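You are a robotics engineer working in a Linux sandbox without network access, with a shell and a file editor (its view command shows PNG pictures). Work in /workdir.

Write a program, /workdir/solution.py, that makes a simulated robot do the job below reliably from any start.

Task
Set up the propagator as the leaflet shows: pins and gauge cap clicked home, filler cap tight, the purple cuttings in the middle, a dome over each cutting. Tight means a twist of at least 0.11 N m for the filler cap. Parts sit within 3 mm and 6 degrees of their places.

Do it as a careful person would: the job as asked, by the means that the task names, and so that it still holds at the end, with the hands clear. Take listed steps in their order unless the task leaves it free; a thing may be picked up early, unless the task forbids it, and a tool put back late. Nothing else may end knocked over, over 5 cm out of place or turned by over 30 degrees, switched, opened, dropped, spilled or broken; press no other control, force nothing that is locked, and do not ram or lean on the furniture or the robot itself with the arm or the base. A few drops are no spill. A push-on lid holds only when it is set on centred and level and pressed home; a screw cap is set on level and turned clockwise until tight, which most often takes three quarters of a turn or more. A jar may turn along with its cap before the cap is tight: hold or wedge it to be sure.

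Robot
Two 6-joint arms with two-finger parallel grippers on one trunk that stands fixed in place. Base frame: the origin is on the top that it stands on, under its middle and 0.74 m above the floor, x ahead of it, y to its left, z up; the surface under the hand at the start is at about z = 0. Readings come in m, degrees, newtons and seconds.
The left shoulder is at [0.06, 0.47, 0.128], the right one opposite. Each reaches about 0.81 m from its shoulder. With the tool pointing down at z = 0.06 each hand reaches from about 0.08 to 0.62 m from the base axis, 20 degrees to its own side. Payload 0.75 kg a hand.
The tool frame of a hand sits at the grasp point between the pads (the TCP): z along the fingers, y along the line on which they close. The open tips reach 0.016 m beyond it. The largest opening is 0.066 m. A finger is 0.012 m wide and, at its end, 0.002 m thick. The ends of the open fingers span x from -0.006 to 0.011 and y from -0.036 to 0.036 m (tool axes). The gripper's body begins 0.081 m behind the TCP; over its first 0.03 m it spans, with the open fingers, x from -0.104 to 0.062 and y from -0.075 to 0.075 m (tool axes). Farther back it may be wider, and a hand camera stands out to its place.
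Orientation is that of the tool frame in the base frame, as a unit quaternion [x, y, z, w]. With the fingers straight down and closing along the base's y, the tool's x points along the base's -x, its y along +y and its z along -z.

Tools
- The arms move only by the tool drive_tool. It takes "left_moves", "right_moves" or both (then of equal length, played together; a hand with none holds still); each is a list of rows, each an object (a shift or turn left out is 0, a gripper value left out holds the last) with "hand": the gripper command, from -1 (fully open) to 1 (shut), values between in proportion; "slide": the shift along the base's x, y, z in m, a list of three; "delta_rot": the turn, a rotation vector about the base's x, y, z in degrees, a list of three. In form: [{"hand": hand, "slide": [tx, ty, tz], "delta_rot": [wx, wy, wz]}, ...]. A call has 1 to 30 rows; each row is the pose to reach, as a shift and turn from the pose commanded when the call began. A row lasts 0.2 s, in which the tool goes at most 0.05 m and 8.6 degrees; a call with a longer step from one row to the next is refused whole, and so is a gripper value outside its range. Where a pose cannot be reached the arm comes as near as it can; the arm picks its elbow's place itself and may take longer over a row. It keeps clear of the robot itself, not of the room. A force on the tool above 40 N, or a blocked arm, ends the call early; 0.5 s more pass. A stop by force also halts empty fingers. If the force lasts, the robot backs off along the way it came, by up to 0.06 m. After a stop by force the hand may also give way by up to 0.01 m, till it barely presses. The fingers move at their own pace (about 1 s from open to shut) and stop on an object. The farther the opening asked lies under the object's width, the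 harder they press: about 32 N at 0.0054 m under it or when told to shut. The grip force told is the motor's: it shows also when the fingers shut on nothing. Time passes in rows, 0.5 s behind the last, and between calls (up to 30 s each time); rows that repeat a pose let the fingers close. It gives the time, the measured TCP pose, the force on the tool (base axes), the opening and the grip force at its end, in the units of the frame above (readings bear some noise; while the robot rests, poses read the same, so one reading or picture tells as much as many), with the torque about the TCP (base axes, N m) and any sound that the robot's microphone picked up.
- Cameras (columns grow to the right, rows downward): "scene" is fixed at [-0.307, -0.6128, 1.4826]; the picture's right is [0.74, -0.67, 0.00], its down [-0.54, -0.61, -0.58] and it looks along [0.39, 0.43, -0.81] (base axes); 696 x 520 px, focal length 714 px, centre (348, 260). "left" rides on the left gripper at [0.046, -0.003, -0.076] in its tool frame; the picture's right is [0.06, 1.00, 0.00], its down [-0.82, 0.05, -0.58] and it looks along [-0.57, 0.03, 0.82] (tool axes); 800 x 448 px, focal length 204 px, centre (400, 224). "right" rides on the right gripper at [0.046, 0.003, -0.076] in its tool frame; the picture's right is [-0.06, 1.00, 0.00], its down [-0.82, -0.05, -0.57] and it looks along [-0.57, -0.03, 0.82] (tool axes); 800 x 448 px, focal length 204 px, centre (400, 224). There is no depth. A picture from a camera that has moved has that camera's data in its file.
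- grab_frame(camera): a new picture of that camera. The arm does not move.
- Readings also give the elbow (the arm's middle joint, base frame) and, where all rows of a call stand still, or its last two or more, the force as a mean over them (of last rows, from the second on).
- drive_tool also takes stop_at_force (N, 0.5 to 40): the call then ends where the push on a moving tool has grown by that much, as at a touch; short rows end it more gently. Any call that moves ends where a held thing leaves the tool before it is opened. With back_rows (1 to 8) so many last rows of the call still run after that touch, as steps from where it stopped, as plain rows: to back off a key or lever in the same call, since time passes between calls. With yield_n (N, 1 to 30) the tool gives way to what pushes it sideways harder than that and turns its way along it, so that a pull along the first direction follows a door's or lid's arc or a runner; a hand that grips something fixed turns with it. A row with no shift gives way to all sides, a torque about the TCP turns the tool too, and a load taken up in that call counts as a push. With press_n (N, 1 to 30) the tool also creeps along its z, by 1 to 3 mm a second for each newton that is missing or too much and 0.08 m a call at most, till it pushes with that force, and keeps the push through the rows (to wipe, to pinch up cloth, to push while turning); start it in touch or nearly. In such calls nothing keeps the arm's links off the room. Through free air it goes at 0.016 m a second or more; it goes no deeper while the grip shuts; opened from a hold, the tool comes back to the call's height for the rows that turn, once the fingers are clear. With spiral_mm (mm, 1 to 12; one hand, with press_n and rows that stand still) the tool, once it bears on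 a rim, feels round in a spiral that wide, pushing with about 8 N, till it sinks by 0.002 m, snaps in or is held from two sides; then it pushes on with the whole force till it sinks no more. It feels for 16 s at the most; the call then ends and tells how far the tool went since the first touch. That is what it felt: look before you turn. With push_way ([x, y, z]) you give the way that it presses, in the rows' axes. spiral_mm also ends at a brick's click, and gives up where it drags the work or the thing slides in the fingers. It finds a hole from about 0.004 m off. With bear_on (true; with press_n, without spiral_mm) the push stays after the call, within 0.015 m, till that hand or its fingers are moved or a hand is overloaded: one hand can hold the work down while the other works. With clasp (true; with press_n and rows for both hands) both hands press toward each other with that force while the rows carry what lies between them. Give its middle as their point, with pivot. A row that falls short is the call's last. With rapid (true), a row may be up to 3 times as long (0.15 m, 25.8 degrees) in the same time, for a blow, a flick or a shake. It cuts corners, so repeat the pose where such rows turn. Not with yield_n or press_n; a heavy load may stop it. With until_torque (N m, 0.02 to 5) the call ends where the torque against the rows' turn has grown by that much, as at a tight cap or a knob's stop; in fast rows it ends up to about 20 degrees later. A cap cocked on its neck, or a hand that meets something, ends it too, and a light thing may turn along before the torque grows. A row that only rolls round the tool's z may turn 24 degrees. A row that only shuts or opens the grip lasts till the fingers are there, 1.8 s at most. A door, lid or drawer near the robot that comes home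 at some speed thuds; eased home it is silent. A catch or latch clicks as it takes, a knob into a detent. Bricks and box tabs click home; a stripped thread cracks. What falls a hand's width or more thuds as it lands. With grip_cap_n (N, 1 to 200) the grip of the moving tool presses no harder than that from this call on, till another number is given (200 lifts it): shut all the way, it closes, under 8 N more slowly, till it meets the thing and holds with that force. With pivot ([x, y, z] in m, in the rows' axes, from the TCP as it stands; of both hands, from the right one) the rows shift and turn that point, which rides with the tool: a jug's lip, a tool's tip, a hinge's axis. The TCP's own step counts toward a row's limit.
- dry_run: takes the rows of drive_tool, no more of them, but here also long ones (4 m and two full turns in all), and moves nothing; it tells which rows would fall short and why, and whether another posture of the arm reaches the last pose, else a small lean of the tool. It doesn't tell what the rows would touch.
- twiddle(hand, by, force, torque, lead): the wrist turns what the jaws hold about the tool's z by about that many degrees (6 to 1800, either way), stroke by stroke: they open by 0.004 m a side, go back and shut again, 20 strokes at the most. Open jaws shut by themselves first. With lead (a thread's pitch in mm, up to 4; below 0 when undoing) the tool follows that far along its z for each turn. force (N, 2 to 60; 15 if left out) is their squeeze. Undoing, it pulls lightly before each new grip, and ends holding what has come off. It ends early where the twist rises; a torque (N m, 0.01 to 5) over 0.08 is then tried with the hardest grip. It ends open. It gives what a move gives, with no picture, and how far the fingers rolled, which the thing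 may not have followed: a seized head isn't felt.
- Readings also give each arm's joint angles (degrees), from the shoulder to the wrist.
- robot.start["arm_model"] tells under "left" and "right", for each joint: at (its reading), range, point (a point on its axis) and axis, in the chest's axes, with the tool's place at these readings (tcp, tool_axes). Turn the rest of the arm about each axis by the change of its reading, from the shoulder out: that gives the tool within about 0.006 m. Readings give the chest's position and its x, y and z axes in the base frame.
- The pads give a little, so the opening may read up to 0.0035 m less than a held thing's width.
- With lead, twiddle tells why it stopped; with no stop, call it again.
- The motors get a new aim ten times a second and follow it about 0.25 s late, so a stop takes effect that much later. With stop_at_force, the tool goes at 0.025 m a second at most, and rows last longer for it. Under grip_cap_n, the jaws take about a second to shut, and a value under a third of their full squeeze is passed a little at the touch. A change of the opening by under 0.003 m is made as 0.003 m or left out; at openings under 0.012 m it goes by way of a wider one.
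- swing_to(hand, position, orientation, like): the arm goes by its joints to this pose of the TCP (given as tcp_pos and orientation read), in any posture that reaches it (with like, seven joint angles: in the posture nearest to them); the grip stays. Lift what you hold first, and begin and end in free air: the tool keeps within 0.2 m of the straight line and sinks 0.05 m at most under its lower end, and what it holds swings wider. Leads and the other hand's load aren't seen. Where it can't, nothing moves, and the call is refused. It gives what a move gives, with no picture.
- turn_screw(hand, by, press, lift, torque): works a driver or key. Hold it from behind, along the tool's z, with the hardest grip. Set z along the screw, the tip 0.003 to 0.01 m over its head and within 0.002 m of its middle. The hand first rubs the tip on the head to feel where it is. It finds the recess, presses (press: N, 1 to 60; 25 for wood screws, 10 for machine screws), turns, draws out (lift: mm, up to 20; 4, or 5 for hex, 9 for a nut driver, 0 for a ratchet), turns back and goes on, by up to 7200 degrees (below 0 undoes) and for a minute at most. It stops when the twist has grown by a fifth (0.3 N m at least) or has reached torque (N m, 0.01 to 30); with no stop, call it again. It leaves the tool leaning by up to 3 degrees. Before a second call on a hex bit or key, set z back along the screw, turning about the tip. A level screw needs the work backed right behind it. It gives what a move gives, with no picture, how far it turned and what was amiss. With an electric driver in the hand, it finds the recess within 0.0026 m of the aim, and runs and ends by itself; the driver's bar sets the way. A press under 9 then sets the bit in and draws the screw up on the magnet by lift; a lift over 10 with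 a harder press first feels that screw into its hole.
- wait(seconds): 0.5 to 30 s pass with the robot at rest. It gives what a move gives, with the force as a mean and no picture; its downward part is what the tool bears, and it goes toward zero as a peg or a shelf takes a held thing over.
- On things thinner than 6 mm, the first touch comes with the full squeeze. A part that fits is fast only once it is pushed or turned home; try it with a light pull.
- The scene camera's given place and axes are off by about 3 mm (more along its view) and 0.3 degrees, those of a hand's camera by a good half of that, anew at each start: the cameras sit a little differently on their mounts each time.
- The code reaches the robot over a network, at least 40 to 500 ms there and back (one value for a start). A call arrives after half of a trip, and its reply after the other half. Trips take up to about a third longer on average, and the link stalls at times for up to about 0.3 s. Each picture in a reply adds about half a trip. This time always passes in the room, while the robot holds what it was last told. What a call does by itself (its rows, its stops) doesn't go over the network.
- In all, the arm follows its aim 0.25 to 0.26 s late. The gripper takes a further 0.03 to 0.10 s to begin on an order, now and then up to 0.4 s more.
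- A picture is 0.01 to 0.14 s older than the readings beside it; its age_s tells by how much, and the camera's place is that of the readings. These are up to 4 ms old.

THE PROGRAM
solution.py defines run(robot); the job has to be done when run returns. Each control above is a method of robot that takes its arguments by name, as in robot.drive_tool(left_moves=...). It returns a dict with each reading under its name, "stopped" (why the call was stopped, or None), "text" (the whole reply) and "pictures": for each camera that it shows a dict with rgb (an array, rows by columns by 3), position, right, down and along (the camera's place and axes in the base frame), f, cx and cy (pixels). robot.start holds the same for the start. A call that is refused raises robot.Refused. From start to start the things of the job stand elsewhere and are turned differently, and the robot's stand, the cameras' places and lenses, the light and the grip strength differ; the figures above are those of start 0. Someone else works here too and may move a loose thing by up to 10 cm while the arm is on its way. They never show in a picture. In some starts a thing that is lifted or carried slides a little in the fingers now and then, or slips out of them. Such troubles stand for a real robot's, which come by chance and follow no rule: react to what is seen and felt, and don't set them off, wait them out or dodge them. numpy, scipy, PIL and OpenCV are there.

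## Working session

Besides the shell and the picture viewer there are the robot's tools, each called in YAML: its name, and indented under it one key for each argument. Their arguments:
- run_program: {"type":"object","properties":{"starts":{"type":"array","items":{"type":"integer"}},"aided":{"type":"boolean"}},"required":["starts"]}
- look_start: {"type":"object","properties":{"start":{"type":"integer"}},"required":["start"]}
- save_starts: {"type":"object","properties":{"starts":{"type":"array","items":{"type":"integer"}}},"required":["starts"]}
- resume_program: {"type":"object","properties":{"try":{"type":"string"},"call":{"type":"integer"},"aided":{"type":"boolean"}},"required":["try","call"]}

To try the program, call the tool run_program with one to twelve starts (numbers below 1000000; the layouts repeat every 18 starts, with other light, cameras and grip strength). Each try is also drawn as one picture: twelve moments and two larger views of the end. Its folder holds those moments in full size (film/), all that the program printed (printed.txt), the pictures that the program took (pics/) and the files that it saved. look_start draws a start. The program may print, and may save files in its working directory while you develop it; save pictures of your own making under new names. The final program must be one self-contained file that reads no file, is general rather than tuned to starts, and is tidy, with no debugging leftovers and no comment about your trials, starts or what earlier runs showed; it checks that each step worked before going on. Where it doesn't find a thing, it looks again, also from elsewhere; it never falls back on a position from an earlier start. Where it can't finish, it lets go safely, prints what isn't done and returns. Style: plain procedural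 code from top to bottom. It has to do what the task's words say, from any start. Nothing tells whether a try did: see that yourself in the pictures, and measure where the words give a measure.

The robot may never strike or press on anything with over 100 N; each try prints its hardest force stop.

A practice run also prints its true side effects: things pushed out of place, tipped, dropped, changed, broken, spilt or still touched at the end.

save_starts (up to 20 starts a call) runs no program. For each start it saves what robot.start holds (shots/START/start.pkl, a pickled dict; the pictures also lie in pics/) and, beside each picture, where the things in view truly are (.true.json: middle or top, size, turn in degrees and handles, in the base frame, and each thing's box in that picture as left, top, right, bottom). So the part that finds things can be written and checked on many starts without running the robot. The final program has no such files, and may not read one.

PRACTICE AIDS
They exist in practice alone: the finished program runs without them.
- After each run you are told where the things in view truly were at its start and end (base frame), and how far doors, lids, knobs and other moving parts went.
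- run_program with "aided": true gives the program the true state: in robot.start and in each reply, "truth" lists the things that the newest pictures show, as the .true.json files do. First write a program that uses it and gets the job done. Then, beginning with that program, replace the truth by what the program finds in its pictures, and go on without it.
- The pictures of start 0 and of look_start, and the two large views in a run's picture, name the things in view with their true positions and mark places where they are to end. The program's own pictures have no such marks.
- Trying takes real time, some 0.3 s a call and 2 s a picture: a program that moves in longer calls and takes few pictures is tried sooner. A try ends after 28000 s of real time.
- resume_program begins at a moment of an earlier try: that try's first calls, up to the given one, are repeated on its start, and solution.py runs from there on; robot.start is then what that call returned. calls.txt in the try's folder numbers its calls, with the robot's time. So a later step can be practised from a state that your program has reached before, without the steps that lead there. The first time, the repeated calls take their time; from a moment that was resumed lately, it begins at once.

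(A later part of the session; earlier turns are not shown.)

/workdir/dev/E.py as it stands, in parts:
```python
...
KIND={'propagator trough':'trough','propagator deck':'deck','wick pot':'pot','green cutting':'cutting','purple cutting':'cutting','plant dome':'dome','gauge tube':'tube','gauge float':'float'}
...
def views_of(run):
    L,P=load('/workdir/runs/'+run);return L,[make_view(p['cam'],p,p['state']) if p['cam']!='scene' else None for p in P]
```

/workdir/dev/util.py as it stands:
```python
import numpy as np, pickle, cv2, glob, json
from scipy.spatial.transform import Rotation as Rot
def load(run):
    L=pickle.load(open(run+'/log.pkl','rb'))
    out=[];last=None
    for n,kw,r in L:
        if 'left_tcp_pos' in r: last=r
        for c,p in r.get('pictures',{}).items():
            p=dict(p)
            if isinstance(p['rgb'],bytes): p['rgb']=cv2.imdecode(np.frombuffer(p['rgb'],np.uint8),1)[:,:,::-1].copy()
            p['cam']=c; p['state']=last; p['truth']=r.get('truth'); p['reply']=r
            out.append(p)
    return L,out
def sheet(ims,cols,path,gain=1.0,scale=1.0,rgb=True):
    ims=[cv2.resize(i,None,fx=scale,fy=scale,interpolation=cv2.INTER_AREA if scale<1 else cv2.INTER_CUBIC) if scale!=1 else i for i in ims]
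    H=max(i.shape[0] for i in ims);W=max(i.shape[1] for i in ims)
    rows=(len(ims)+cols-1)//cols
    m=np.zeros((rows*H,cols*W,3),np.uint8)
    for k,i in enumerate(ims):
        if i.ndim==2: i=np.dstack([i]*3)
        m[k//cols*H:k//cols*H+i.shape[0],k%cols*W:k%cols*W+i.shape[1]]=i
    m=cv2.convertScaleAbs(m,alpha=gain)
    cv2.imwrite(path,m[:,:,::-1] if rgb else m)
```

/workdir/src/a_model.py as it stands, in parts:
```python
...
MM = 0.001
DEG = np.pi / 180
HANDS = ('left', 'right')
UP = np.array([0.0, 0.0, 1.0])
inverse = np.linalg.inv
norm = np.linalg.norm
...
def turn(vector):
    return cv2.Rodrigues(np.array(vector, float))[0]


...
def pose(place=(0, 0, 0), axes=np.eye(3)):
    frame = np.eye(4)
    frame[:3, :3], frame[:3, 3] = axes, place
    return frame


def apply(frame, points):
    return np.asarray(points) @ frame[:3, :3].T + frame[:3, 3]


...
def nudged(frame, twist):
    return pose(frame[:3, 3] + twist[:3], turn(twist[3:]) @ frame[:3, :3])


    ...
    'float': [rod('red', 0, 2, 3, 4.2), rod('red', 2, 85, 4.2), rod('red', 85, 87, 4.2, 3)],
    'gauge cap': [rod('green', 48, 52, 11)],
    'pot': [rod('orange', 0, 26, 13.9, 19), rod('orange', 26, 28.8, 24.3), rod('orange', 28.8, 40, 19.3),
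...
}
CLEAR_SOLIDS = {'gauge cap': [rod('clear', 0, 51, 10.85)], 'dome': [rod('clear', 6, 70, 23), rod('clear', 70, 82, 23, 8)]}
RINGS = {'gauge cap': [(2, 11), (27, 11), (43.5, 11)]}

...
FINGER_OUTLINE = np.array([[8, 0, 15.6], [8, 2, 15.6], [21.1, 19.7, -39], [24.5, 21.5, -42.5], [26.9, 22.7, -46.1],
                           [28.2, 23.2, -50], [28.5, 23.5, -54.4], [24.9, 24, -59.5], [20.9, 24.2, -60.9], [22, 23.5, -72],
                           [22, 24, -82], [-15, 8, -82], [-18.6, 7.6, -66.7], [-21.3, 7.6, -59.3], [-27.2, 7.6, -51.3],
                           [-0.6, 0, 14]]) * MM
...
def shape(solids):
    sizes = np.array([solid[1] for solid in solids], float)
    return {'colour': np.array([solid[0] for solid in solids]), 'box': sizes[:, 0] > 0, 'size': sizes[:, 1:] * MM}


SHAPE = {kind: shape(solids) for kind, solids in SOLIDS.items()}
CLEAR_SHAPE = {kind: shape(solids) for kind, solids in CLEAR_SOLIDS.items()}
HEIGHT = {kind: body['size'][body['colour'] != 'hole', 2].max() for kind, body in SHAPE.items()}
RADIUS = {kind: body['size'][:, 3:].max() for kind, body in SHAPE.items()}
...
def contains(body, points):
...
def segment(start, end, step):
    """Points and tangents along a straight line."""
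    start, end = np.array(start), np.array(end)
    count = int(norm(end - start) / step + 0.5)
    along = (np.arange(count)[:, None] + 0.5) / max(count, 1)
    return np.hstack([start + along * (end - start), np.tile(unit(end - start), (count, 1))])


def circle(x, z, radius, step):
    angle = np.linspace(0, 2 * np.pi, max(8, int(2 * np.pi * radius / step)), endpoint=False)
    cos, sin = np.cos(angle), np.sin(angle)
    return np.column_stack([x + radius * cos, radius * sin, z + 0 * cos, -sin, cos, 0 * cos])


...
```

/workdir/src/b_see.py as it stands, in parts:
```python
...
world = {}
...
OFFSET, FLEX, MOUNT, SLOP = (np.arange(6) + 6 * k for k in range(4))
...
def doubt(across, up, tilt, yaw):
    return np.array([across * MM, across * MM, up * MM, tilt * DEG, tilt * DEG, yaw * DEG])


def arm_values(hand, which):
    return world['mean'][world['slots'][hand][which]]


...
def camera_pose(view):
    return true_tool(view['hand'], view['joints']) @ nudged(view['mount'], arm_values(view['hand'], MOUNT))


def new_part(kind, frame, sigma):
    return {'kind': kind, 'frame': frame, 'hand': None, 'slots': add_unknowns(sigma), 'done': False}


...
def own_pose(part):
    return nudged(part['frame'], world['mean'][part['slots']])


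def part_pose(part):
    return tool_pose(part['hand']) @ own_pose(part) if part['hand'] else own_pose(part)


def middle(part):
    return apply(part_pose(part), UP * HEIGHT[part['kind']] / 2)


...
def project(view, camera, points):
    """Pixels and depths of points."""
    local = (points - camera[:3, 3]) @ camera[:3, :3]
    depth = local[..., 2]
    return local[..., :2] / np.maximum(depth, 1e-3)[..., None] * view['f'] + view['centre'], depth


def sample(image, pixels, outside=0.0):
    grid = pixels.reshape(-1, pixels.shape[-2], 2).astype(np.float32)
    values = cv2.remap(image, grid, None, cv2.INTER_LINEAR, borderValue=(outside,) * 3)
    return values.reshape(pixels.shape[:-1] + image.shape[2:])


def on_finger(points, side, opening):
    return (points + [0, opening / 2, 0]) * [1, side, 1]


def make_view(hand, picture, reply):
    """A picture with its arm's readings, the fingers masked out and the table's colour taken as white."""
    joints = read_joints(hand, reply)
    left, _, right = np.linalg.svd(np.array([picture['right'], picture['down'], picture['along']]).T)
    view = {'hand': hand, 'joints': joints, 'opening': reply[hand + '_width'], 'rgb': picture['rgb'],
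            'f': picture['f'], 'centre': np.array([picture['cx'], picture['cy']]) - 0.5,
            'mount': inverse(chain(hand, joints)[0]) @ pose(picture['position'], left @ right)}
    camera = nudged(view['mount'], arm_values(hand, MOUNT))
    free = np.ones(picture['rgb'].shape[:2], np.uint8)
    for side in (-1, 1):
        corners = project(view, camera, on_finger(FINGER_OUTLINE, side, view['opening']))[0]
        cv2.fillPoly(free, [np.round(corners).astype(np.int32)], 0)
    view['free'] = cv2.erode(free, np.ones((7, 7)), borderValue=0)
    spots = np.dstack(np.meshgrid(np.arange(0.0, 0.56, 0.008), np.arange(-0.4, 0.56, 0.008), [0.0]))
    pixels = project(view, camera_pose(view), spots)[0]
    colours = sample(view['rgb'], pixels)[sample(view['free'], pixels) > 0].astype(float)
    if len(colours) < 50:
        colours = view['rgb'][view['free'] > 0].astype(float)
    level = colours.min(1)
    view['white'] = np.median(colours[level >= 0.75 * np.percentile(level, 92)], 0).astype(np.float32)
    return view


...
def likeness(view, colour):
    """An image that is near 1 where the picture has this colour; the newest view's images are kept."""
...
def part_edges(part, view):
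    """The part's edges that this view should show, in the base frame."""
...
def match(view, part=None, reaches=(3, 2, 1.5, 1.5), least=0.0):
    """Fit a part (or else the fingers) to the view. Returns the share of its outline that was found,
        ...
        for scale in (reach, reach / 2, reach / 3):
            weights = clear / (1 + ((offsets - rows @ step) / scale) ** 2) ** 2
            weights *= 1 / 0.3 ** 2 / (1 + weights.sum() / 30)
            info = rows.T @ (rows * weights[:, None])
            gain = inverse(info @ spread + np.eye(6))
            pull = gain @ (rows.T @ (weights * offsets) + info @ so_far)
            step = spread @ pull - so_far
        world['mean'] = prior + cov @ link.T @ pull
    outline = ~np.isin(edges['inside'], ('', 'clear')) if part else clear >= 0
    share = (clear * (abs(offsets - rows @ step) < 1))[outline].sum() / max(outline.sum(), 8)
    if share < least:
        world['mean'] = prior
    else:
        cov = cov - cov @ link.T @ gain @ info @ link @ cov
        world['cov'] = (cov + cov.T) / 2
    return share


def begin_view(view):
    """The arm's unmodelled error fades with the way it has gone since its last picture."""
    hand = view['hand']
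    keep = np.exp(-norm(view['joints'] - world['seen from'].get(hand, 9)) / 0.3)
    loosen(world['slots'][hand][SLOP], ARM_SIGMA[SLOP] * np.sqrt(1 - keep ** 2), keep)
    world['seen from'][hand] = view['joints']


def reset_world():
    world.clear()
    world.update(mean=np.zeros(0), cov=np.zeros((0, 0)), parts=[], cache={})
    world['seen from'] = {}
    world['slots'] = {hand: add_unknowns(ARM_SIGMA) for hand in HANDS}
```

```bash
cd /workdir/src; sed -i "s/rod('green', 48, 52, 11)/rod('green', 48, 52.3, 10.8)/; s/rod('clear', 0, 51, 10.85)/rod('clear', 0, 51, 10.6)/; s/\[(2, 11), (27, 11), (43.5, 11)\]/[(2, 10.8), (27, 10.8), (43.5, 10.8)]/" a_model.py; python - <<'EOF'
s=open('b_see.py').read()
s=s.replace("""    outline = ~np.isin(edges['inside'], ('', 'clear')) if part else clear >= 0
    share = (clear * (abs(offsets - rows @ step) < 1))[outline].sum() / max(outline.sum(), 8)
""","""    counts = np.where(np.isin(edges['inside'], ('', 'clear')), 0.25, 1.0)
    share = counts @ (clear * (abs(offsets - rows @ step) < 1)) / max(counts.sum(), 8)
""")
s=s.replace('''def make_view(hand, picture, reply):
    """A picture with its arm's readings, the fingers masked out and the table's colour taken as white."""
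''','''def mask_fingers(view):
    camera = nudged(view['mount'], arm_values(view['hand'], MOUNT))
    free = np.ones(view['rgb'].shape[:2], np.uint8)
    for side in (-1, 1):
        corners = project(view, camera, on_finger(FINGER_OUTLINE, side, view['opening']))[0]
        cv2.fillPoly(free, [np.round(corners).astype(np.int32)], 0)
    view['free'] = cv2.erode(free, np.ones((7, 7)), borderValue=0)
    world['cache'].clear()


def make_view(hand, picture, reply):
    """A picture with its arm's readings, the fingers masked out and the table's colour taken as white."""
''')
i=s.index("    camera = nudged(view['mount'], arm_values(hand, MOUNT))");j=s.index("    spots = np.dstack")
s=s[:i]+"    mask_fingers(view)\n"+s[j:]
s=s.replace("""    world.update(mean=np.zeros(0), cov=np.zeros((0, 0)), parts=[], cache={})""","""    world.update(mean=np.zeros(0), cov=np.zeros((0, 0)), parts=[], cache={}, room=None)""")
open('b_see.py','w').write(s)
EOF
cat > c_find.py <<'EOF'


# ---------------------------------------------------------------- finding things

COUNT = {'deck': 1, 'trough': 1, 'pin': 2, 'filler cap': 1, 'tube': 1, 'float': 1, 'gauge cap': 1,
         'pot': 4, 'cutting': 4, 'dome': 4}
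# The tilts of its axis at which a part can rest on the table.
TILTS = {'deck': [0], 'trough': [0], 'pin': [90], 'filler cap': [0], 'tube': [0, 86], 'float': [0, 90],
         'gauge cap': [0, 90], 'pot': [0, 68], 'cutting': [0, 90], 'dome': [0, 90]}
RACKED = ('cutting', 'float')
CELL = 2 * MM
TABLE_X, TABLE_Y = np.arange(-0.06, 0.66, CELL), np.arange(-0.42, 0.72, CELL)


def resting(kind, tilt, yaw=0.0, place=(0, 0)):
    """The pose of a part on the table with its middle over a place."""
    axes = turn(UP * yaw) @ turn([0, tilt * DEG, 0])
    size = SHAPE[kind]['size'][SHAPE[kind]['colour'] != 'hole']
    lowest = (size[:, 1:3] * np.cos(tilt * DEG) - size[:, 3:5] * np.sin(tilt * DEG)).min()
    return pose([*(place - axes[:2, 2] * HEIGHT[kind] / 2), -lowest], axes)


def resting_doubt(kind, tilt, across):
    if tilt:
        return doubt(across, 0.3, 1.5, 2.5 * across)
    return doubt(across, 3, 0.7, 1) if kind in RACKED else doubt(across, 0.05, 0.1, 0.5 * across)


def floor_maps(views, layers):
    """For each (colour, height): how well the views agree that this colour is at that height over the table."""
    sums = {layer: np.zeros((2, len(TABLE_X), len(TABLE_Y)), np.float32) for layer in layers}
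    for view in views:
        camera = camera_pose(view)
        for colour, height in layers:
            plane = np.column_stack([[0, CELL, 0], [CELL, 0, 0], [TABLE_X[0], TABLE_Y[0], height] - camera[:3, 3]])
            lens = np.array([[view['f'], 0, view['centre'][0]], [0, view['f'], view['centre'][1]], [0, 0, 1]])
            mapping = lens @ camera[:3, :3].T @ plane
            free, like = (cv2.warpPerspective(image, mapping, (len(TABLE_Y), len(TABLE_X)),
                                              flags=cv2.INTER_LINEAR | cv2.WARP_INVERSE_MAP)
                          for image in (view['free'], np.clip(likeness(view, colour), -2, 2)))
            dx, dy, dz = TABLE_X[:, None] - camera[0, 3], TABLE_Y - camera[1, 3], height - camera[2, 3]
            ahead = dx * camera[0, 2] + dy * camera[1, 2] + dz * camera[2, 2] > 0
            weight = free * ahead / (dx ** 2 + dy ** 2 + dz ** 2) ** 1.5
            sums[colour, height] += [like * weight, weight]
    return {layer: total / (weight + 5) for layer, (total, weight) in sums.items()}


def cross_sections(kind, tilt):
    """For each colour of a resting part: (colour, height) and a stencil of its widest cross-section."""
    frame, sections = resting(kind, tilt), {}
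    count = int(np.hypot(HEIGHT[kind] / 2, RADIUS[kind]) / CELL) + 6
    x, y = np.mgrid[-count:count + 1, -count:count + 1] * CELL
    for body in filter(None, (SHAPE[kind], CLEAR_SHAPE.get(kind))):
        for colour in set(body['colour']) - {'hole', 'side', 'leaf', 'rim'}:
            size = body['size'][body['colour'] == colour]
            height = apply(frame, UP * size[size[:, 3:].sum(1).argmax(), 1:3].mean())[2]
            own = {key: values[np.isin(body['colour'], (colour, 'hole'))] for key, values in body.items()}
            inside = contains(own, apply(inverse(frame), np.dstack([x, y, height + 0 * x])))
            around = ndimage.binary_dilation(inside, iterations=4) & ~ndimage.binary_dilation(inside)
            sections[colour, round(height, 3)] = (inside / inside.sum() - around / around.sum()).astype(np.float32)
    return sections


def sightings(views, kinds, near=None):
    """Poses (kind, tilt, frame) at which the views show the colour and footprint of a part."""
    stances = {(kind, tilt): cross_sections(kind, tilt) for kind in kinds for tilt in TILTS[kind]}
    maps, found = floor_maps(views, {layer for sections in stances.values() for layer in sections}), []
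    for (kind, tilt), sections in stances.items():
        long = SHAPE[kind]['box'].any()
        yaws = np.arange(0, 180, 2.0) if long else np.arange(0, 360, 15.0) if tilt else [0.0]
        best, best_yaw = np.zeros((2, len(TABLE_X), len(TABLE_Y)), np.float32)
        for yaw in yaws:
            score = np.mean([cv2.filter2D(maps[layer], -1, ndimage.rotate(stencil, yaw, reshape=False, order=1))
                             for layer, stencil in sections.items()], 0)
            best_yaw, best = np.where(score > best, yaw, best_yaw), np.maximum(score, best)
        if near is not None:
            best *= np.hypot(TABLE_X[:, None] - near[0], TABLE_Y - near[1]) < 0.2
        peaks = np.argwhere((best == ndimage.maximum_filter(best, 13)) & (best > 0.13))
        for i, j in sorted(peaks, key=lambda peak: -best[tuple(peak)])[:1 if long else COUNT[kind] + 4]:
            yaw = best_yaw[i, j]
            for yaw in [yaw - 180] if kind == 'trough' else [yaw, yaw - 180] if tilt or long else [0]:
                found.append((kind, tilt, resting(kind, tilt, yaw * DEG, (TABLE_X[i], TABLE_Y[j]))))
    return found


def remember():
    return world['mean'].copy(), world['cov'].copy()


def recall(memory):
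    world['mean'], world['cov'] = memory[0].copy(), memory[1].copy()


def clearest_views(part, views, most):
    """The nearest views that have the part's middle in the open."""
    ranked = []
    for view in views:
        camera = camera_pose(view)
        pixel, depth = project(view, camera, middle(part)[None])
        if depth[0] > 0.02 and sample(view['free'], pixel)[0]:
            ranked.append((norm(middle(part) - camera[:3, 3]), len(ranked), view))
    return [view for _, _, view in sorted(ranked)[:most]]


def try_sighting(kind, tilt, frame, views):
    """How well a sighting's whole shape fits the views, and its sharpened pose. The belief stays as it was."""
    memory, shares = remember(), []
    part = new_part(kind, frame, resting_doubt(kind, tilt, 2))
    for view in clearest_views(part, views, 4):
        begin_view(view)
        shares.append(match(view, part, (2, 1.5), least=0.4))
        if len(shares) == 2 and max(share or 0 for share in shares) < 0.25:
            break
    frame, shares = own_pose(part), sorted(share for share in shares if share is not None)
    recall(memory)
    return np.mean(shares[-3:]) * (1 if len(shares) > 1 else 0.8) if shares else 0.0, frame


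def overlap(part, other):
    """Whether two parts claim the same spot on the table."""
    if 'trough' in (part['kind'], other['kind']) or 'deck' in (part['kind'], other['kind']):
        return part['kind'] == other['kind']
    return norm(middle(part) - middle(other)) < 0.7 * (RADIUS[part['kind']] + RADIUS[other['kind']]) + 8 * MM


def leaf_colour(part, views):
    """'purple' or 'green', by the colour around a cutting's leaves."""
    spots = apply(part_pose(part), np.mgrid[-8:9:4, -8:9:4, 65:96:5].reshape(3, -1).T * MM)
    votes = np.zeros(2)
    for view in clearest_views(part, views, 4):
        pixels = project(view, camera_pose(view), spots)[0]
        votes += [sample(likeness(view, colour), pixels).mean() for colour in ('purple', 'leaf')]
    return 'purple' if votes[0] > votes[1] else 'green'


def missing_kinds():
    return [kind for kind in COUNT if sum(part['kind'] == kind for part in world['parts']) < COUNT[kind]]


def find_parts(views, kinds, near=None):
    """Add the missing parts of these kinds that the views show, the best fitting first."""
    tried = [(*try_sighting(*sighting, views), *sighting[:2]) for sighting in sightings(views, kinds, near)]
    for quality, frame, kind, tilt in sorted(tried, key=lambda entry: -entry[0]):
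        if quality > 0.42 and kind in missing_kinds():
            part = new_part(kind, frame, resting_doubt(kind, tilt, 1.5))
            if not any(overlap(part, other) for other in world['parts']):
                part.update(quality=quality, leaves=leaf_colour(part, views) if kind == 'cutting' else None)
                world['parts'].append(part)


def calibrate_on_deck(views):
    """Bring the cameras' first large errors down by the deck alone, always taking the best view next."""
    seeds = []
    for view in [view for view in views if view['hand'] == 'left'][:4]:
        for kind, tilt, frame in sightings([view], ['deck']):
            memory = remember()
            part = new_part(kind, frame, doubt(15, 0.05, 0.1, 3))
            share = match(view, part, (5, 3, 2, 1.5)) or 0
            seeds.append((share * np.sqrt(len(part_edges(part, view)['pixels'])), len(seeds), frame))
            recall(memory)
    if not seeds:
        return False
    deck = new_part('deck', max(seeds)[2], doubt(15, 0.05, 0.1, 3))
    for hand in HANDS:
        waiting = [view for view in views if view['hand'] == hand]
        while waiting:
            gains = []
            for view in waiting:
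                memory = remember()
                share = match(view, deck, (5, 3, 2, 1.5)) or 0
                gains.append((share > 0.5) * share ** 3 * np.sqrt(len(part_edges(deck, view)['pixels'])))
                recall(memory)
            if max(gains) == 0:
                break
            view = waiting.pop(int(np.argmax(gains)))
            begin_view(view)
            match(view, deck, (5, 3, 2, 1.5), least=0.5)
    return True


def refine(view, parts, reach=0.4):
    """Match the nearer of these parts in a view."""
    begin_view(view)
    eye = camera_pose(view)[:3, 3]
    for part in sorted(parts, key=lambda part: norm(middle(part) - eye) - RADIUS[part['kind']]):
        if norm(middle(part) - eye) < reach:
            match(view, part, (2, 1.5), least=0.55)


# ---------------------------------------------------------------- the room left by other things

VOXEL = 5 * MM
ROOM_CORNER, ROOM_SIZE = np.array([-0.1, -0.5, 0.0]), (150, 250, 30)


def carve_room(views):
    """The distance to whatever else stands on the table: space that no view shows to be empty."""
    centres = ROOM_CORNER + VOXEL * (np.indices(ROOM_SIZE).reshape(3, ROOM_SIZE[0], -1).transpose(1, 2, 0) + 0.5)
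    bare = np.argwhere(floor_maps(views, [('table', 0.0)])['table', 0.0] > 0.7)
    rim = cv2.convexHull(bare.astype(np.int32))[:, 0] * CELL + [TABLE_X[0], TABLE_Y[0]]
    rim = np.vstack([segment([*a, 0], [*b, 0], 0.01)[:, :3] for a, b in zip(rim, np.roll(rim, 1, 0))])
    empty, filled = np.zeros((2,) + centres.shape[:2], np.float32)
    for view in views:
        camera = camera_pose(view)
        telling = np.zeros_like(view['free'])
        for value, points in [(1, rim)] + [(0, apply(part_pose(part), hull_points(part['kind'], 3 * MM)))
                                           for part in world['parts']]:
            pixels, depth = project(view, camera, points)
            if (depth > 0.01).sum() > 2:
                cv2.fillConvexPoly(telling, cv2.convexHull(pixels[depth > 0.01].astype(np.int32)), value)
        table = cv2.erode(likeness(view, 'table'), np.ones((2, 2)))
        pixels, depth = project(view, camera, centres)
        weight = (depth > 0.01) / np.maximum(norm(centres - camera[:3, 3], axis=2) / 0.3, 1) ** 3
        empty += weight * sample(table, pixels)
        filled += weight * sample((1 - table) * telling * view['free'], pixels)
    solid = ((filled > 1.0) & (empty < 0.25)).reshape(ROOM_SIZE)
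    solid = np.logical_and.accumulate(ndimage.binary_closing(np.pad(solid, 2, 'edge'))[2:-2, 2:-2, 2:-2], 2)
    solid = ndimage.binary_opening(solid, np.ones((2, 2, 1)))
    world['room'] = (ndimage.distance_transform_edt(~solid) - 0.5) * VOXEL


def hull_points(kind, margin=0.0):
    """Points around a part, in its own frame."""
    points = []
    for body in filter(None, (SHAPE[kind], CLEAR_SHAPE.get(kind))):
        for colour, is_box, (x, z0, z1, a, b) in zip(body['colour'], body['box'], body['size']):
            if colour == 'hole':
                continue
            for z in np.linspace(z0 - margin, z1 + margin, int((z1 - z0) / 0.02) + 2):
                if is_box:
                    points += [[along, side * (b + margin), z] for along in np.linspace(-a - margin, a + margin, 19)
                               for side in (-1, 0, 1)]
                else:
                    radius = np.interp(z, (z0, z1), (a, b)) + margin + (colour == 'leaf') * 4 * MM
                    points += list(circle(x, z, radius, 0.012)[:, :3])
    return np.array(points)


def understand(views):
    """From the first round of pictures: the cameras' errors, the parts and the room."""
    for view in views:
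        match(view, None, (10, 5, 2, 1.5) if view is views[0] or view['hand'] != last else (2, 1.5), least=0.6)
        last = view['hand']
    for view in views:
        mask_fingers(view)
    if not calibrate_on_deck(views):
        return
    for _ in range(2):
        find_parts(views, missing_kinds())
        for view in views:
            refine(view, world['parts'])
    carve_room(views)
EOF
cd ../dev; cat > t5.py <<'EOF'
from E import *
def check(L):
    T={}
    for n,kw,r in L:
        for t in r.get('truth') or []: T[(t['name'],tuple(t['centre']))]=t
    o=[]
    for p in world['parts']:
        c=[t for t in T.values() if KIND.get(t['name'])==p['kind']];m=middle(p);F=part_pose(p)
        if c:
            t=min(c,key=lambda t:norm(t['centre']-m));e=(m-t['centre'])*1e3
            o.append('%s%s q%.2f e(%.1f %.1f %.1f)'%(p['kind'],'' if p['leaves'] is None else '' if p['leaves'] in t['name'] else ' WRONGCOLOUR',p['quality'],*e)+(' yaw %.1f'%((np.arctan2(F[1,0],F[0,0])/DEG-t['yaw']+180)%360-180) if p['kind'] in('deck','trough') else ''))
        else: o.append('%s q%.2f at %s ax %s'%(p['kind'],p['quality'],np.round(m*1e3),F[:3,2]))
    print('; '.join(o),'MISSING',missing_kinds())
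def roomimg():
    h=(world['room']<0).sum(2)*5;im=cv2.applyColorMap(np.clip(h*1.7,0,255).astype(np.uint8),cv2.COLORMAP_JET)[:,:,::-1];im[h==0]=255
    im=cv2.resize(im[::-1,::-1],None,fx=3,fy=3,interpolation=0).copy()
    for p in world['parts']:
        q=(apply(part_pose(p),hull_points(p['kind']))-ROOM_CORNER)/VOXEL*3
        cv2.polylines(im,[cv2.convexHull(np.c_[750-q[:,1],450-q[:,0]].astype(np.int32))],True,(0,0,0))
    return im
if __name__=='__main__':
    ims=[]
    for run in sys.argv[1:]:
        reset_world();L,V=views_of(run);V=[v for v in V[3:] if v];t=time.time();understand(V);print(run,round(time.time()-t));check(L)
        for h in HANDS: print(h,arm_values(h,OFFSET)/DEG,arm_values(h,FLEX)/DEG,arm_values(h,MOUNT)*1e3)
        ims.append(roomimg())
    sheet(ims,2,'../v/a.png')
EOF
export OPENBLAS_NUM_THREADS=1; python t5.py 010_start{0,5,8,15}
```

```text
010_start0 49
pin q0.97 at [ 144. -147.    5.] ax [-0.76 -0.64 -0.06]; trough q0.95 e(-0.7 0.4 -0.4) yaw 0.3; filler cap q0.94 at [285. 501.   8.] ax [-0. -0.  1.]; cutting q0.90 e(0.8 1.0 -6.2); cutting q0.89 e(0.4 -1.4 1.5); tube q0.82 e(2.0 0.2 -0.0); dome q0.71 e(-1.0 0.3 -0.3); dome q0.69 e(-0.7 -0.9 -0.2); deck q0.69 e(1.3 1.0 -7.2) yaw -0.5; cutting q0.68 e(1.4 -1.9 -3.3); dome q0.67 e(-0.2 -1.2 -0.3); gauge cap q0.64 at [357. 537.   9.] ax [-0.97 -0.26 -0.03]; float q0.57 e(-1.3 0.4 -1.3); pot q0.56 e(1.9 0.3 0.0); cutting q0.52 e(-28.2 -7.0 -36.7); dome q0.49 e(-1.0 0.1 -0.4); pin q0.96 at [167. -67.   5.] ax [-0.99 -0.07 -0.08]; pot q0.64 e(-0.2 -0.7 0.0) MISSING ['pot']
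left [-0.02 -0.87  1.12 -0.66 -2.08  0.05] [ 0.   -0.06  0.21 -0.7  -0.05  0.  ] [-0.62  1.13  1.96 -2.59  3.81  0.68]
right [-0.2   0.51  0.09  0.48  0.64  0.93] [ 0.   -0.08  0.03 -0.05 -0.03  0.  ] [ 1.16 -0.2   0.29  1.31 -1.08  5.23]
010_start5 46
pin q0.98 at [121.  68.   7.] ax [ 0.99 -0.16 -0.  ]; filler cap q0.97 at [330. 453.   8.] ax [-0. -0.  1.]; pin q0.97 at [ 105. -169.    7.] ax [-1.    0.03 -0.04]; cutting q0.79 e(5.0 -4.9 -2.9); trough q0.78 e(-0.1 -3.3 -0.3) yaw -0.5; cutting q0.77 e(5.2 -3.7 -2.1); cutting q0.74 e(5.9 -1.9 1.1); gauge cap q0.68 at [408. 485.  11.] ax [-0.82 -0.58  0.02]; deck q0.66 e(2.1 -0.0 -7.2) yaw -1.4; dome q0.66 e(-1.5 -4.2 -0.2); tube q0.65 e(0.4 0.8 -0.1); dome q0.63 e(3.8 -7.7 -0.3); dome q0.55 e(-2.9 -6.4 -0.2); cutting q0.52 e(4.3 -5.7 1.0); dome q0.46 e(-2.2 -7.0 -0.3); pot q0.57 e(-4.4 -2.7 -0.0); pot q0.52 e(-5.8 -2.7 -0.0); pot q0.46 e(2.0 -3.4 1.0) MISSING ['float', 'pot']
left [-1.54 -0.02  2.11  1.19 -3.27 -1.45] [ 0.   -0.04 -0.24 -0.97 -0.15  0.  ] [-1.21  0.57  0.1  -4.34  2.62 -3.82]
right [ 0.18  1.45 -0.48 -1.76  2.31  2.61] [ 0.   -0.06 -0.05 -0.24  0.52  0.  ] [-1.37 -0.11  2.01  1.69 -2.9   0.21]
010_start8 49
pin q1.00 at [ 247. -123.    7.] ax [-0.96  0.29 -0.02]; pin q0.98 at [86. -0.  6.] ax [ 0.63  0.78 -0.04]; filler cap q0.98 at [115. 354.   8.] ax [-0. -0.  1.]; cutting q0.78 e(-0.8 1.9 -8.0); cutting q0.76 e(-0.7 2.5 -5.1); trough q0.67 e(0.2 1.6 -0.1) yaw 0.8; pot q0.66 e(6.6 -0.9 -0.0); deck q0.65 e(1.0 2.2 -7.4) yaw 0.2; dome q0.62 e(-3.6 -3.5 -0.2); dome q0.62 e(-5.2 3.9 -0.3); dome q0.59 e(-1.0 0.9 -0.3); tube q0.57 e(1.1 2.9 0.0); cutting WRONGCOLOUR q0.54 e(-46.9 -4.9 -5.9); pot q0.50 e(5.0 -3.2 -0.0); cutting WRONGCOLOUR q0.49 e(0.4 -12.2 -35.2); pot q0.49 e(0.8 2.2 -0.1); dome q0.43 e(-1.0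 2.4 -0.2); pot q0.47 e(3.4 -0.9 -0.0) MISSING ['float', 'gauge cap']
left [-0.94  0.63  0.88  2.18 -1.46 -1.75] [ 0.   -0.15  0.13  0.27 -0.51  0.  ] [ 0.39  0.47 -2.09 -6.01  0.86 -4.61]
right [ 1.99  1.88 -0.86 -4.25 -0.89 -4.27] [ 0.   -0.13  0.04  0.15  0.59  0.  ] [ 0.89 -0.54 -1.69  2.58  1.49  0.16]
010_start15 49
filler cap q0.87 at [292. 630.   8.] ax [ 0. -0.  1.]; cutting q0.86 e(3.1 0.3 -0.4); trough q0.85 e(1.2 -1.5 -0.2) yaw -0.3; cutting WRONGCOLOUR q0.85 e(-48.3 -38.1 4.0); cutting q0.85 e(2.5 3.1 -8.5); pot q0.84 e(2.3 1.5 -0.0); dome q0.81 e(0.4 -0.6 -0.2); pin q0.72 at [ 90. 245.   5.] ax [ 0.91  0.4  -0.09]; cutting q0.72 e(2.1 0.5 0.1); tube q0.66 e(2.7 1.6 0.0); dome q0.63 e(2.9 0.7 -0.4); deck q0.57 e(4.5 0.6 -7.4) yaw -0.2; dome q0.55 e(1.9 0.2 -0.2); pot q0.52 e(1.8 1.5 -0.0); dome q0.52 e(1.2 1.1 -0.3); pin q0.94 at [137. 335.   4.] ax [ 0.35  0.93 -0.11]; pot q0.56 e(3.3 -0.0 0.0); pot q0.52 e(5.6 -1.3 -0.0) MISSING ['float', 'gauge cap']
left [ 0.15 -1.52  0.72 -0.63 -2.16 -2.28] [ 0.    0.05  0.32 -0.21 -0.09  0.  ] [ 0.78  0.36  0.41 -3.55 -2.21 -2.71]
right [-0.93 -0.54  1.06  3.61 -1.18  0.33] [ 0.    0.02 -0.12 -0.27  0.1   0.  ] [ 2.58 -0.52 -0.55  0.88  0.    2.39]
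```

```bash
cd /workdir/src; python - <<'EOF'
s=open('c_find.py').read()
s=s.replace("np.sin(tilt * DEG)).min()\n","np.sin(tilt * DEG)).min() if tilt else 0\n")
open('c_find.py','w').write(s)
EOF
cd ../dev
export OPENBLAS_NUM_THREADS=1; (python t5.py 010_start{0,5} > /tmp/o1 2>&1 &  python t5.py 010_start{8,15} > /tmp/o2 2>&1; wait); cat /tmp/o1 /tmp/o2
```

```text
010_start0 45
trough q1.00 e(1.4 -0.6 0.1) yaw 0.1; filler cap q0.99 at [284. 503.   8.] ax [0. 0. 1.]; pin q0.98 at [ 143. -148.    8.] ax [-0.77 -0.64 -0.03]; pin q0.97 at [167. -68.   8.] ax [-1.   -0.06 -0.03]; cutting q0.90 e(-0.3 -0.5 -1.8); cutting q0.90 e(2.7 -2.2 3.5); tube q0.85 e(0.9 -2.0 0.0); gauge cap q0.83 at [358. 538.  11.] ax [-0.97 -0.25  0.01]; dome q0.82 e(1.2 -1.3 -0.1); dome q0.81 e(1.6 -1.7 -0.2); dome q0.78 e(0.4 -1.2 -0.2); dome q0.77 e(1.4 -1.6 -0.2); pot q0.73 e(0.6 -2.3 -0.0); pot q0.71 e(1.2 -1.8 0.0); deck q0.69 e(0.8 -0.6 0.2) yaw -0.6; cutting q0.60 e(2.3 -1.3 -1.4); float q0.56 e(-0.1 -2.1 1.7); cutting q0.55 e(-33.4 -11.1 -35.2); pot q0.51 e(-0.6 -1.9 -0.0); pot q0.49 e(0.5 0.3 -0.1) MISSING []
left [ 0.2  -0.37 -0.15 -0.85 -0.5   0.34] [ 0.    0.01  0.06  0.21 -0.06  0.  ] [-0.53  1.22  2.03 -1.48  2.34  1.11]
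right [-0.72 -0.1  -0.02  0.94  0.98  0.65] [ 0.   -0.03  0.05 -0.14 -0.31  0.  ] [ 1.17 -0.32  0.27 -0.04 -1.06  4.67]
010_start5 44
trough q1.00 e(1.9 -4.3 0.1) yaw -0.6; filler cap q1.00 at [331. 454.   8.] ax [0. 0. 1.]; pin q0.98 at [121.  69.   9.] ax [ 0.99 -0.15 -0.  ]; pin q0.96 at [ 105. -170.    8.] ax [-1.    0.03 -0.01]; dome q0.85 e(1.7 -6.1 -0.3); tube q0.82 e(-0.8 0.3 0.0); gauge cap q0.81 at [410. 486.  12.] ax [-0.81 -0.58  0.02]; pot q0.80 e(-3.2 -5.3 -0.0); cutting q0.80 e(6.0 -5.1 -1.3); dome q0.80 e(3.8 -5.5 -0.2); dome q0.79 e(0.5 -6.2 -0.3); dome q0.78 e(7.7 -7.0 -0.2); cutting q0.77 e(5.8 -3.9 -1.5); cutting q0.74 e(5.8 -2.7 2.7); pot q0.73 e(-1.1 -6.3 -0.0); pot q0.72 e(-3.6 -4.5 -0.0); deck q0.67 e(2.8 -2.1 0.4) yaw -1.3; pot q0.49 e(-0.9 -3.7 -0.0); cutting q0.45 e(6.1 -6.1 -0.9) MISSING ['float']
left [-1.21 -0.2  -0.1   0.94 -2.25 -1.19] [ 0.    0.01  0.06 -0.05  0.1   0.  ] [-1.06  0.79  0.25 -2.03  0.16 -2.76]
right [-0.1   0.51 -0.65 -1.62  2.28  2.4 ] [ 0.   -0.02  0.09  0.03  0.08  0.  ] [-1.33 -0.16  2.03  1.06 -3.38 -0.04]
010_start8 45
trough q1.00 e(1.5 1.2 0.1) yaw 0.6; pin q0.99 at [ 247. -123.    9.] ax [-0.96  0.29 -0.  ]; pin q0.97 at [85.  1.  9.] ax [ 0.63  0.77 -0.02]; filler cap q0.96 at [116. 355.   8.] ax [-0.  0.  1.]; cutting q0.92 e(0.2 1.5 -0.2); pot q0.88 e(3.2 0.2 -0.0); pot q0.86 e(2.0 0.7 -0.0); tube q0.86 e(2.6 2.0 0.0); pot q0.83 e(2.4 2.2 -0.1); pot q0.82 e(2.0 0.6 -0.1); cutting q0.80 e(0.2 1.4 -0.4); dome q0.79 e(1.2 2.8 -0.3); dome q0.78 e(1.4 2.7 -0.3); dome q0.76 e(0.3 2.4 -0.2); dome q0.74 e(0.1 1.9 -0.3); deck q0.65 e(1.4 0.7 0.5) yaw 0.2; cutting q0.61 e(-65.2 1.7 -1.3); cutting WRONGCOLOUR q0.58 e(-47.5 -6.3 -4.0); gauge cap q0.47 at [334. 427.  26.] ax [-0. -0.  1.] MISSING ['float']
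left [-0.56  0.07  0.44  1.9  -0.32 -1.24] [ 0.    0.   -0.09  0.01  0.19  0.  ] [ 0.46  0.61 -2.03 -4.55 -0.17 -3.95]
right [ 1.65  1.35 -1.16 -3.87 -0.49 -4.49] [ 0.   -0.07  0.05  0.18  0.06  0.  ] [ 0.88 -0.55 -1.73  2.38  1.74  0.18]
010_start15 43
trough q1.00 e(2.1 -0.3 0.1) yaw -0.3; pin q0.97 at [ 89. 245.   8.] ax [0.92 0.38 0.01]; pin q0.97 at [136. 336.   7.] ax [ 0.36  0.93 -0.04]; filler cap q0.94 at [292. 630.   8.] ax [-0.  0.  1.]; cutting q0.88 e(3.8 -0.7 2.1); cutting q0.88 e(1.7 1.9 -3.0); pot q0.87 e(3.1 0.4 -0.0); dome q0.85 e(2.0 -0.2 -0.2); cutting q0.73 e(3.0 -0.2 1.3); dome q0.73 e(2.2 0.3 -0.2); tube q0.72 e(2.8 0.3 0.0); dome q0.72 e(3.1 -0.0 -0.2); dome q0.70 e(3.1 -0.1 -0.2); pot q0.65 e(2.8 0.4 -0.0); pot q0.62 e(1.9 0.4 -0.0); pot q0.60 e(3.1 -0.3 -0.0); cutting WRONGCOLOUR q0.58 e(-47.8 -39.0 5.9); deck q0.55 e(2.9 -0.2 0.2) yaw -0.3; gauge cap q0.47 at [403. 620.  11.] ax [ 1.   -0.04  0.01] MISSING ['float']
left [ 0.41 -0.18 -0.16 -0.95 -0.54 -2.06] [0.   0.   0.05 0.04 0.01 0.  ] [ 0.78  0.53  0.35 -1.85 -1.98 -1.82]
right [-1.39 -0.94  1.54  4.12 -1.02 -0.02] [ 0.    0.04 -0.21 -0.13 -0.16  0.  ] [ 2.57 -0.69 -0.59 -0.74  0.27  1.47]
```

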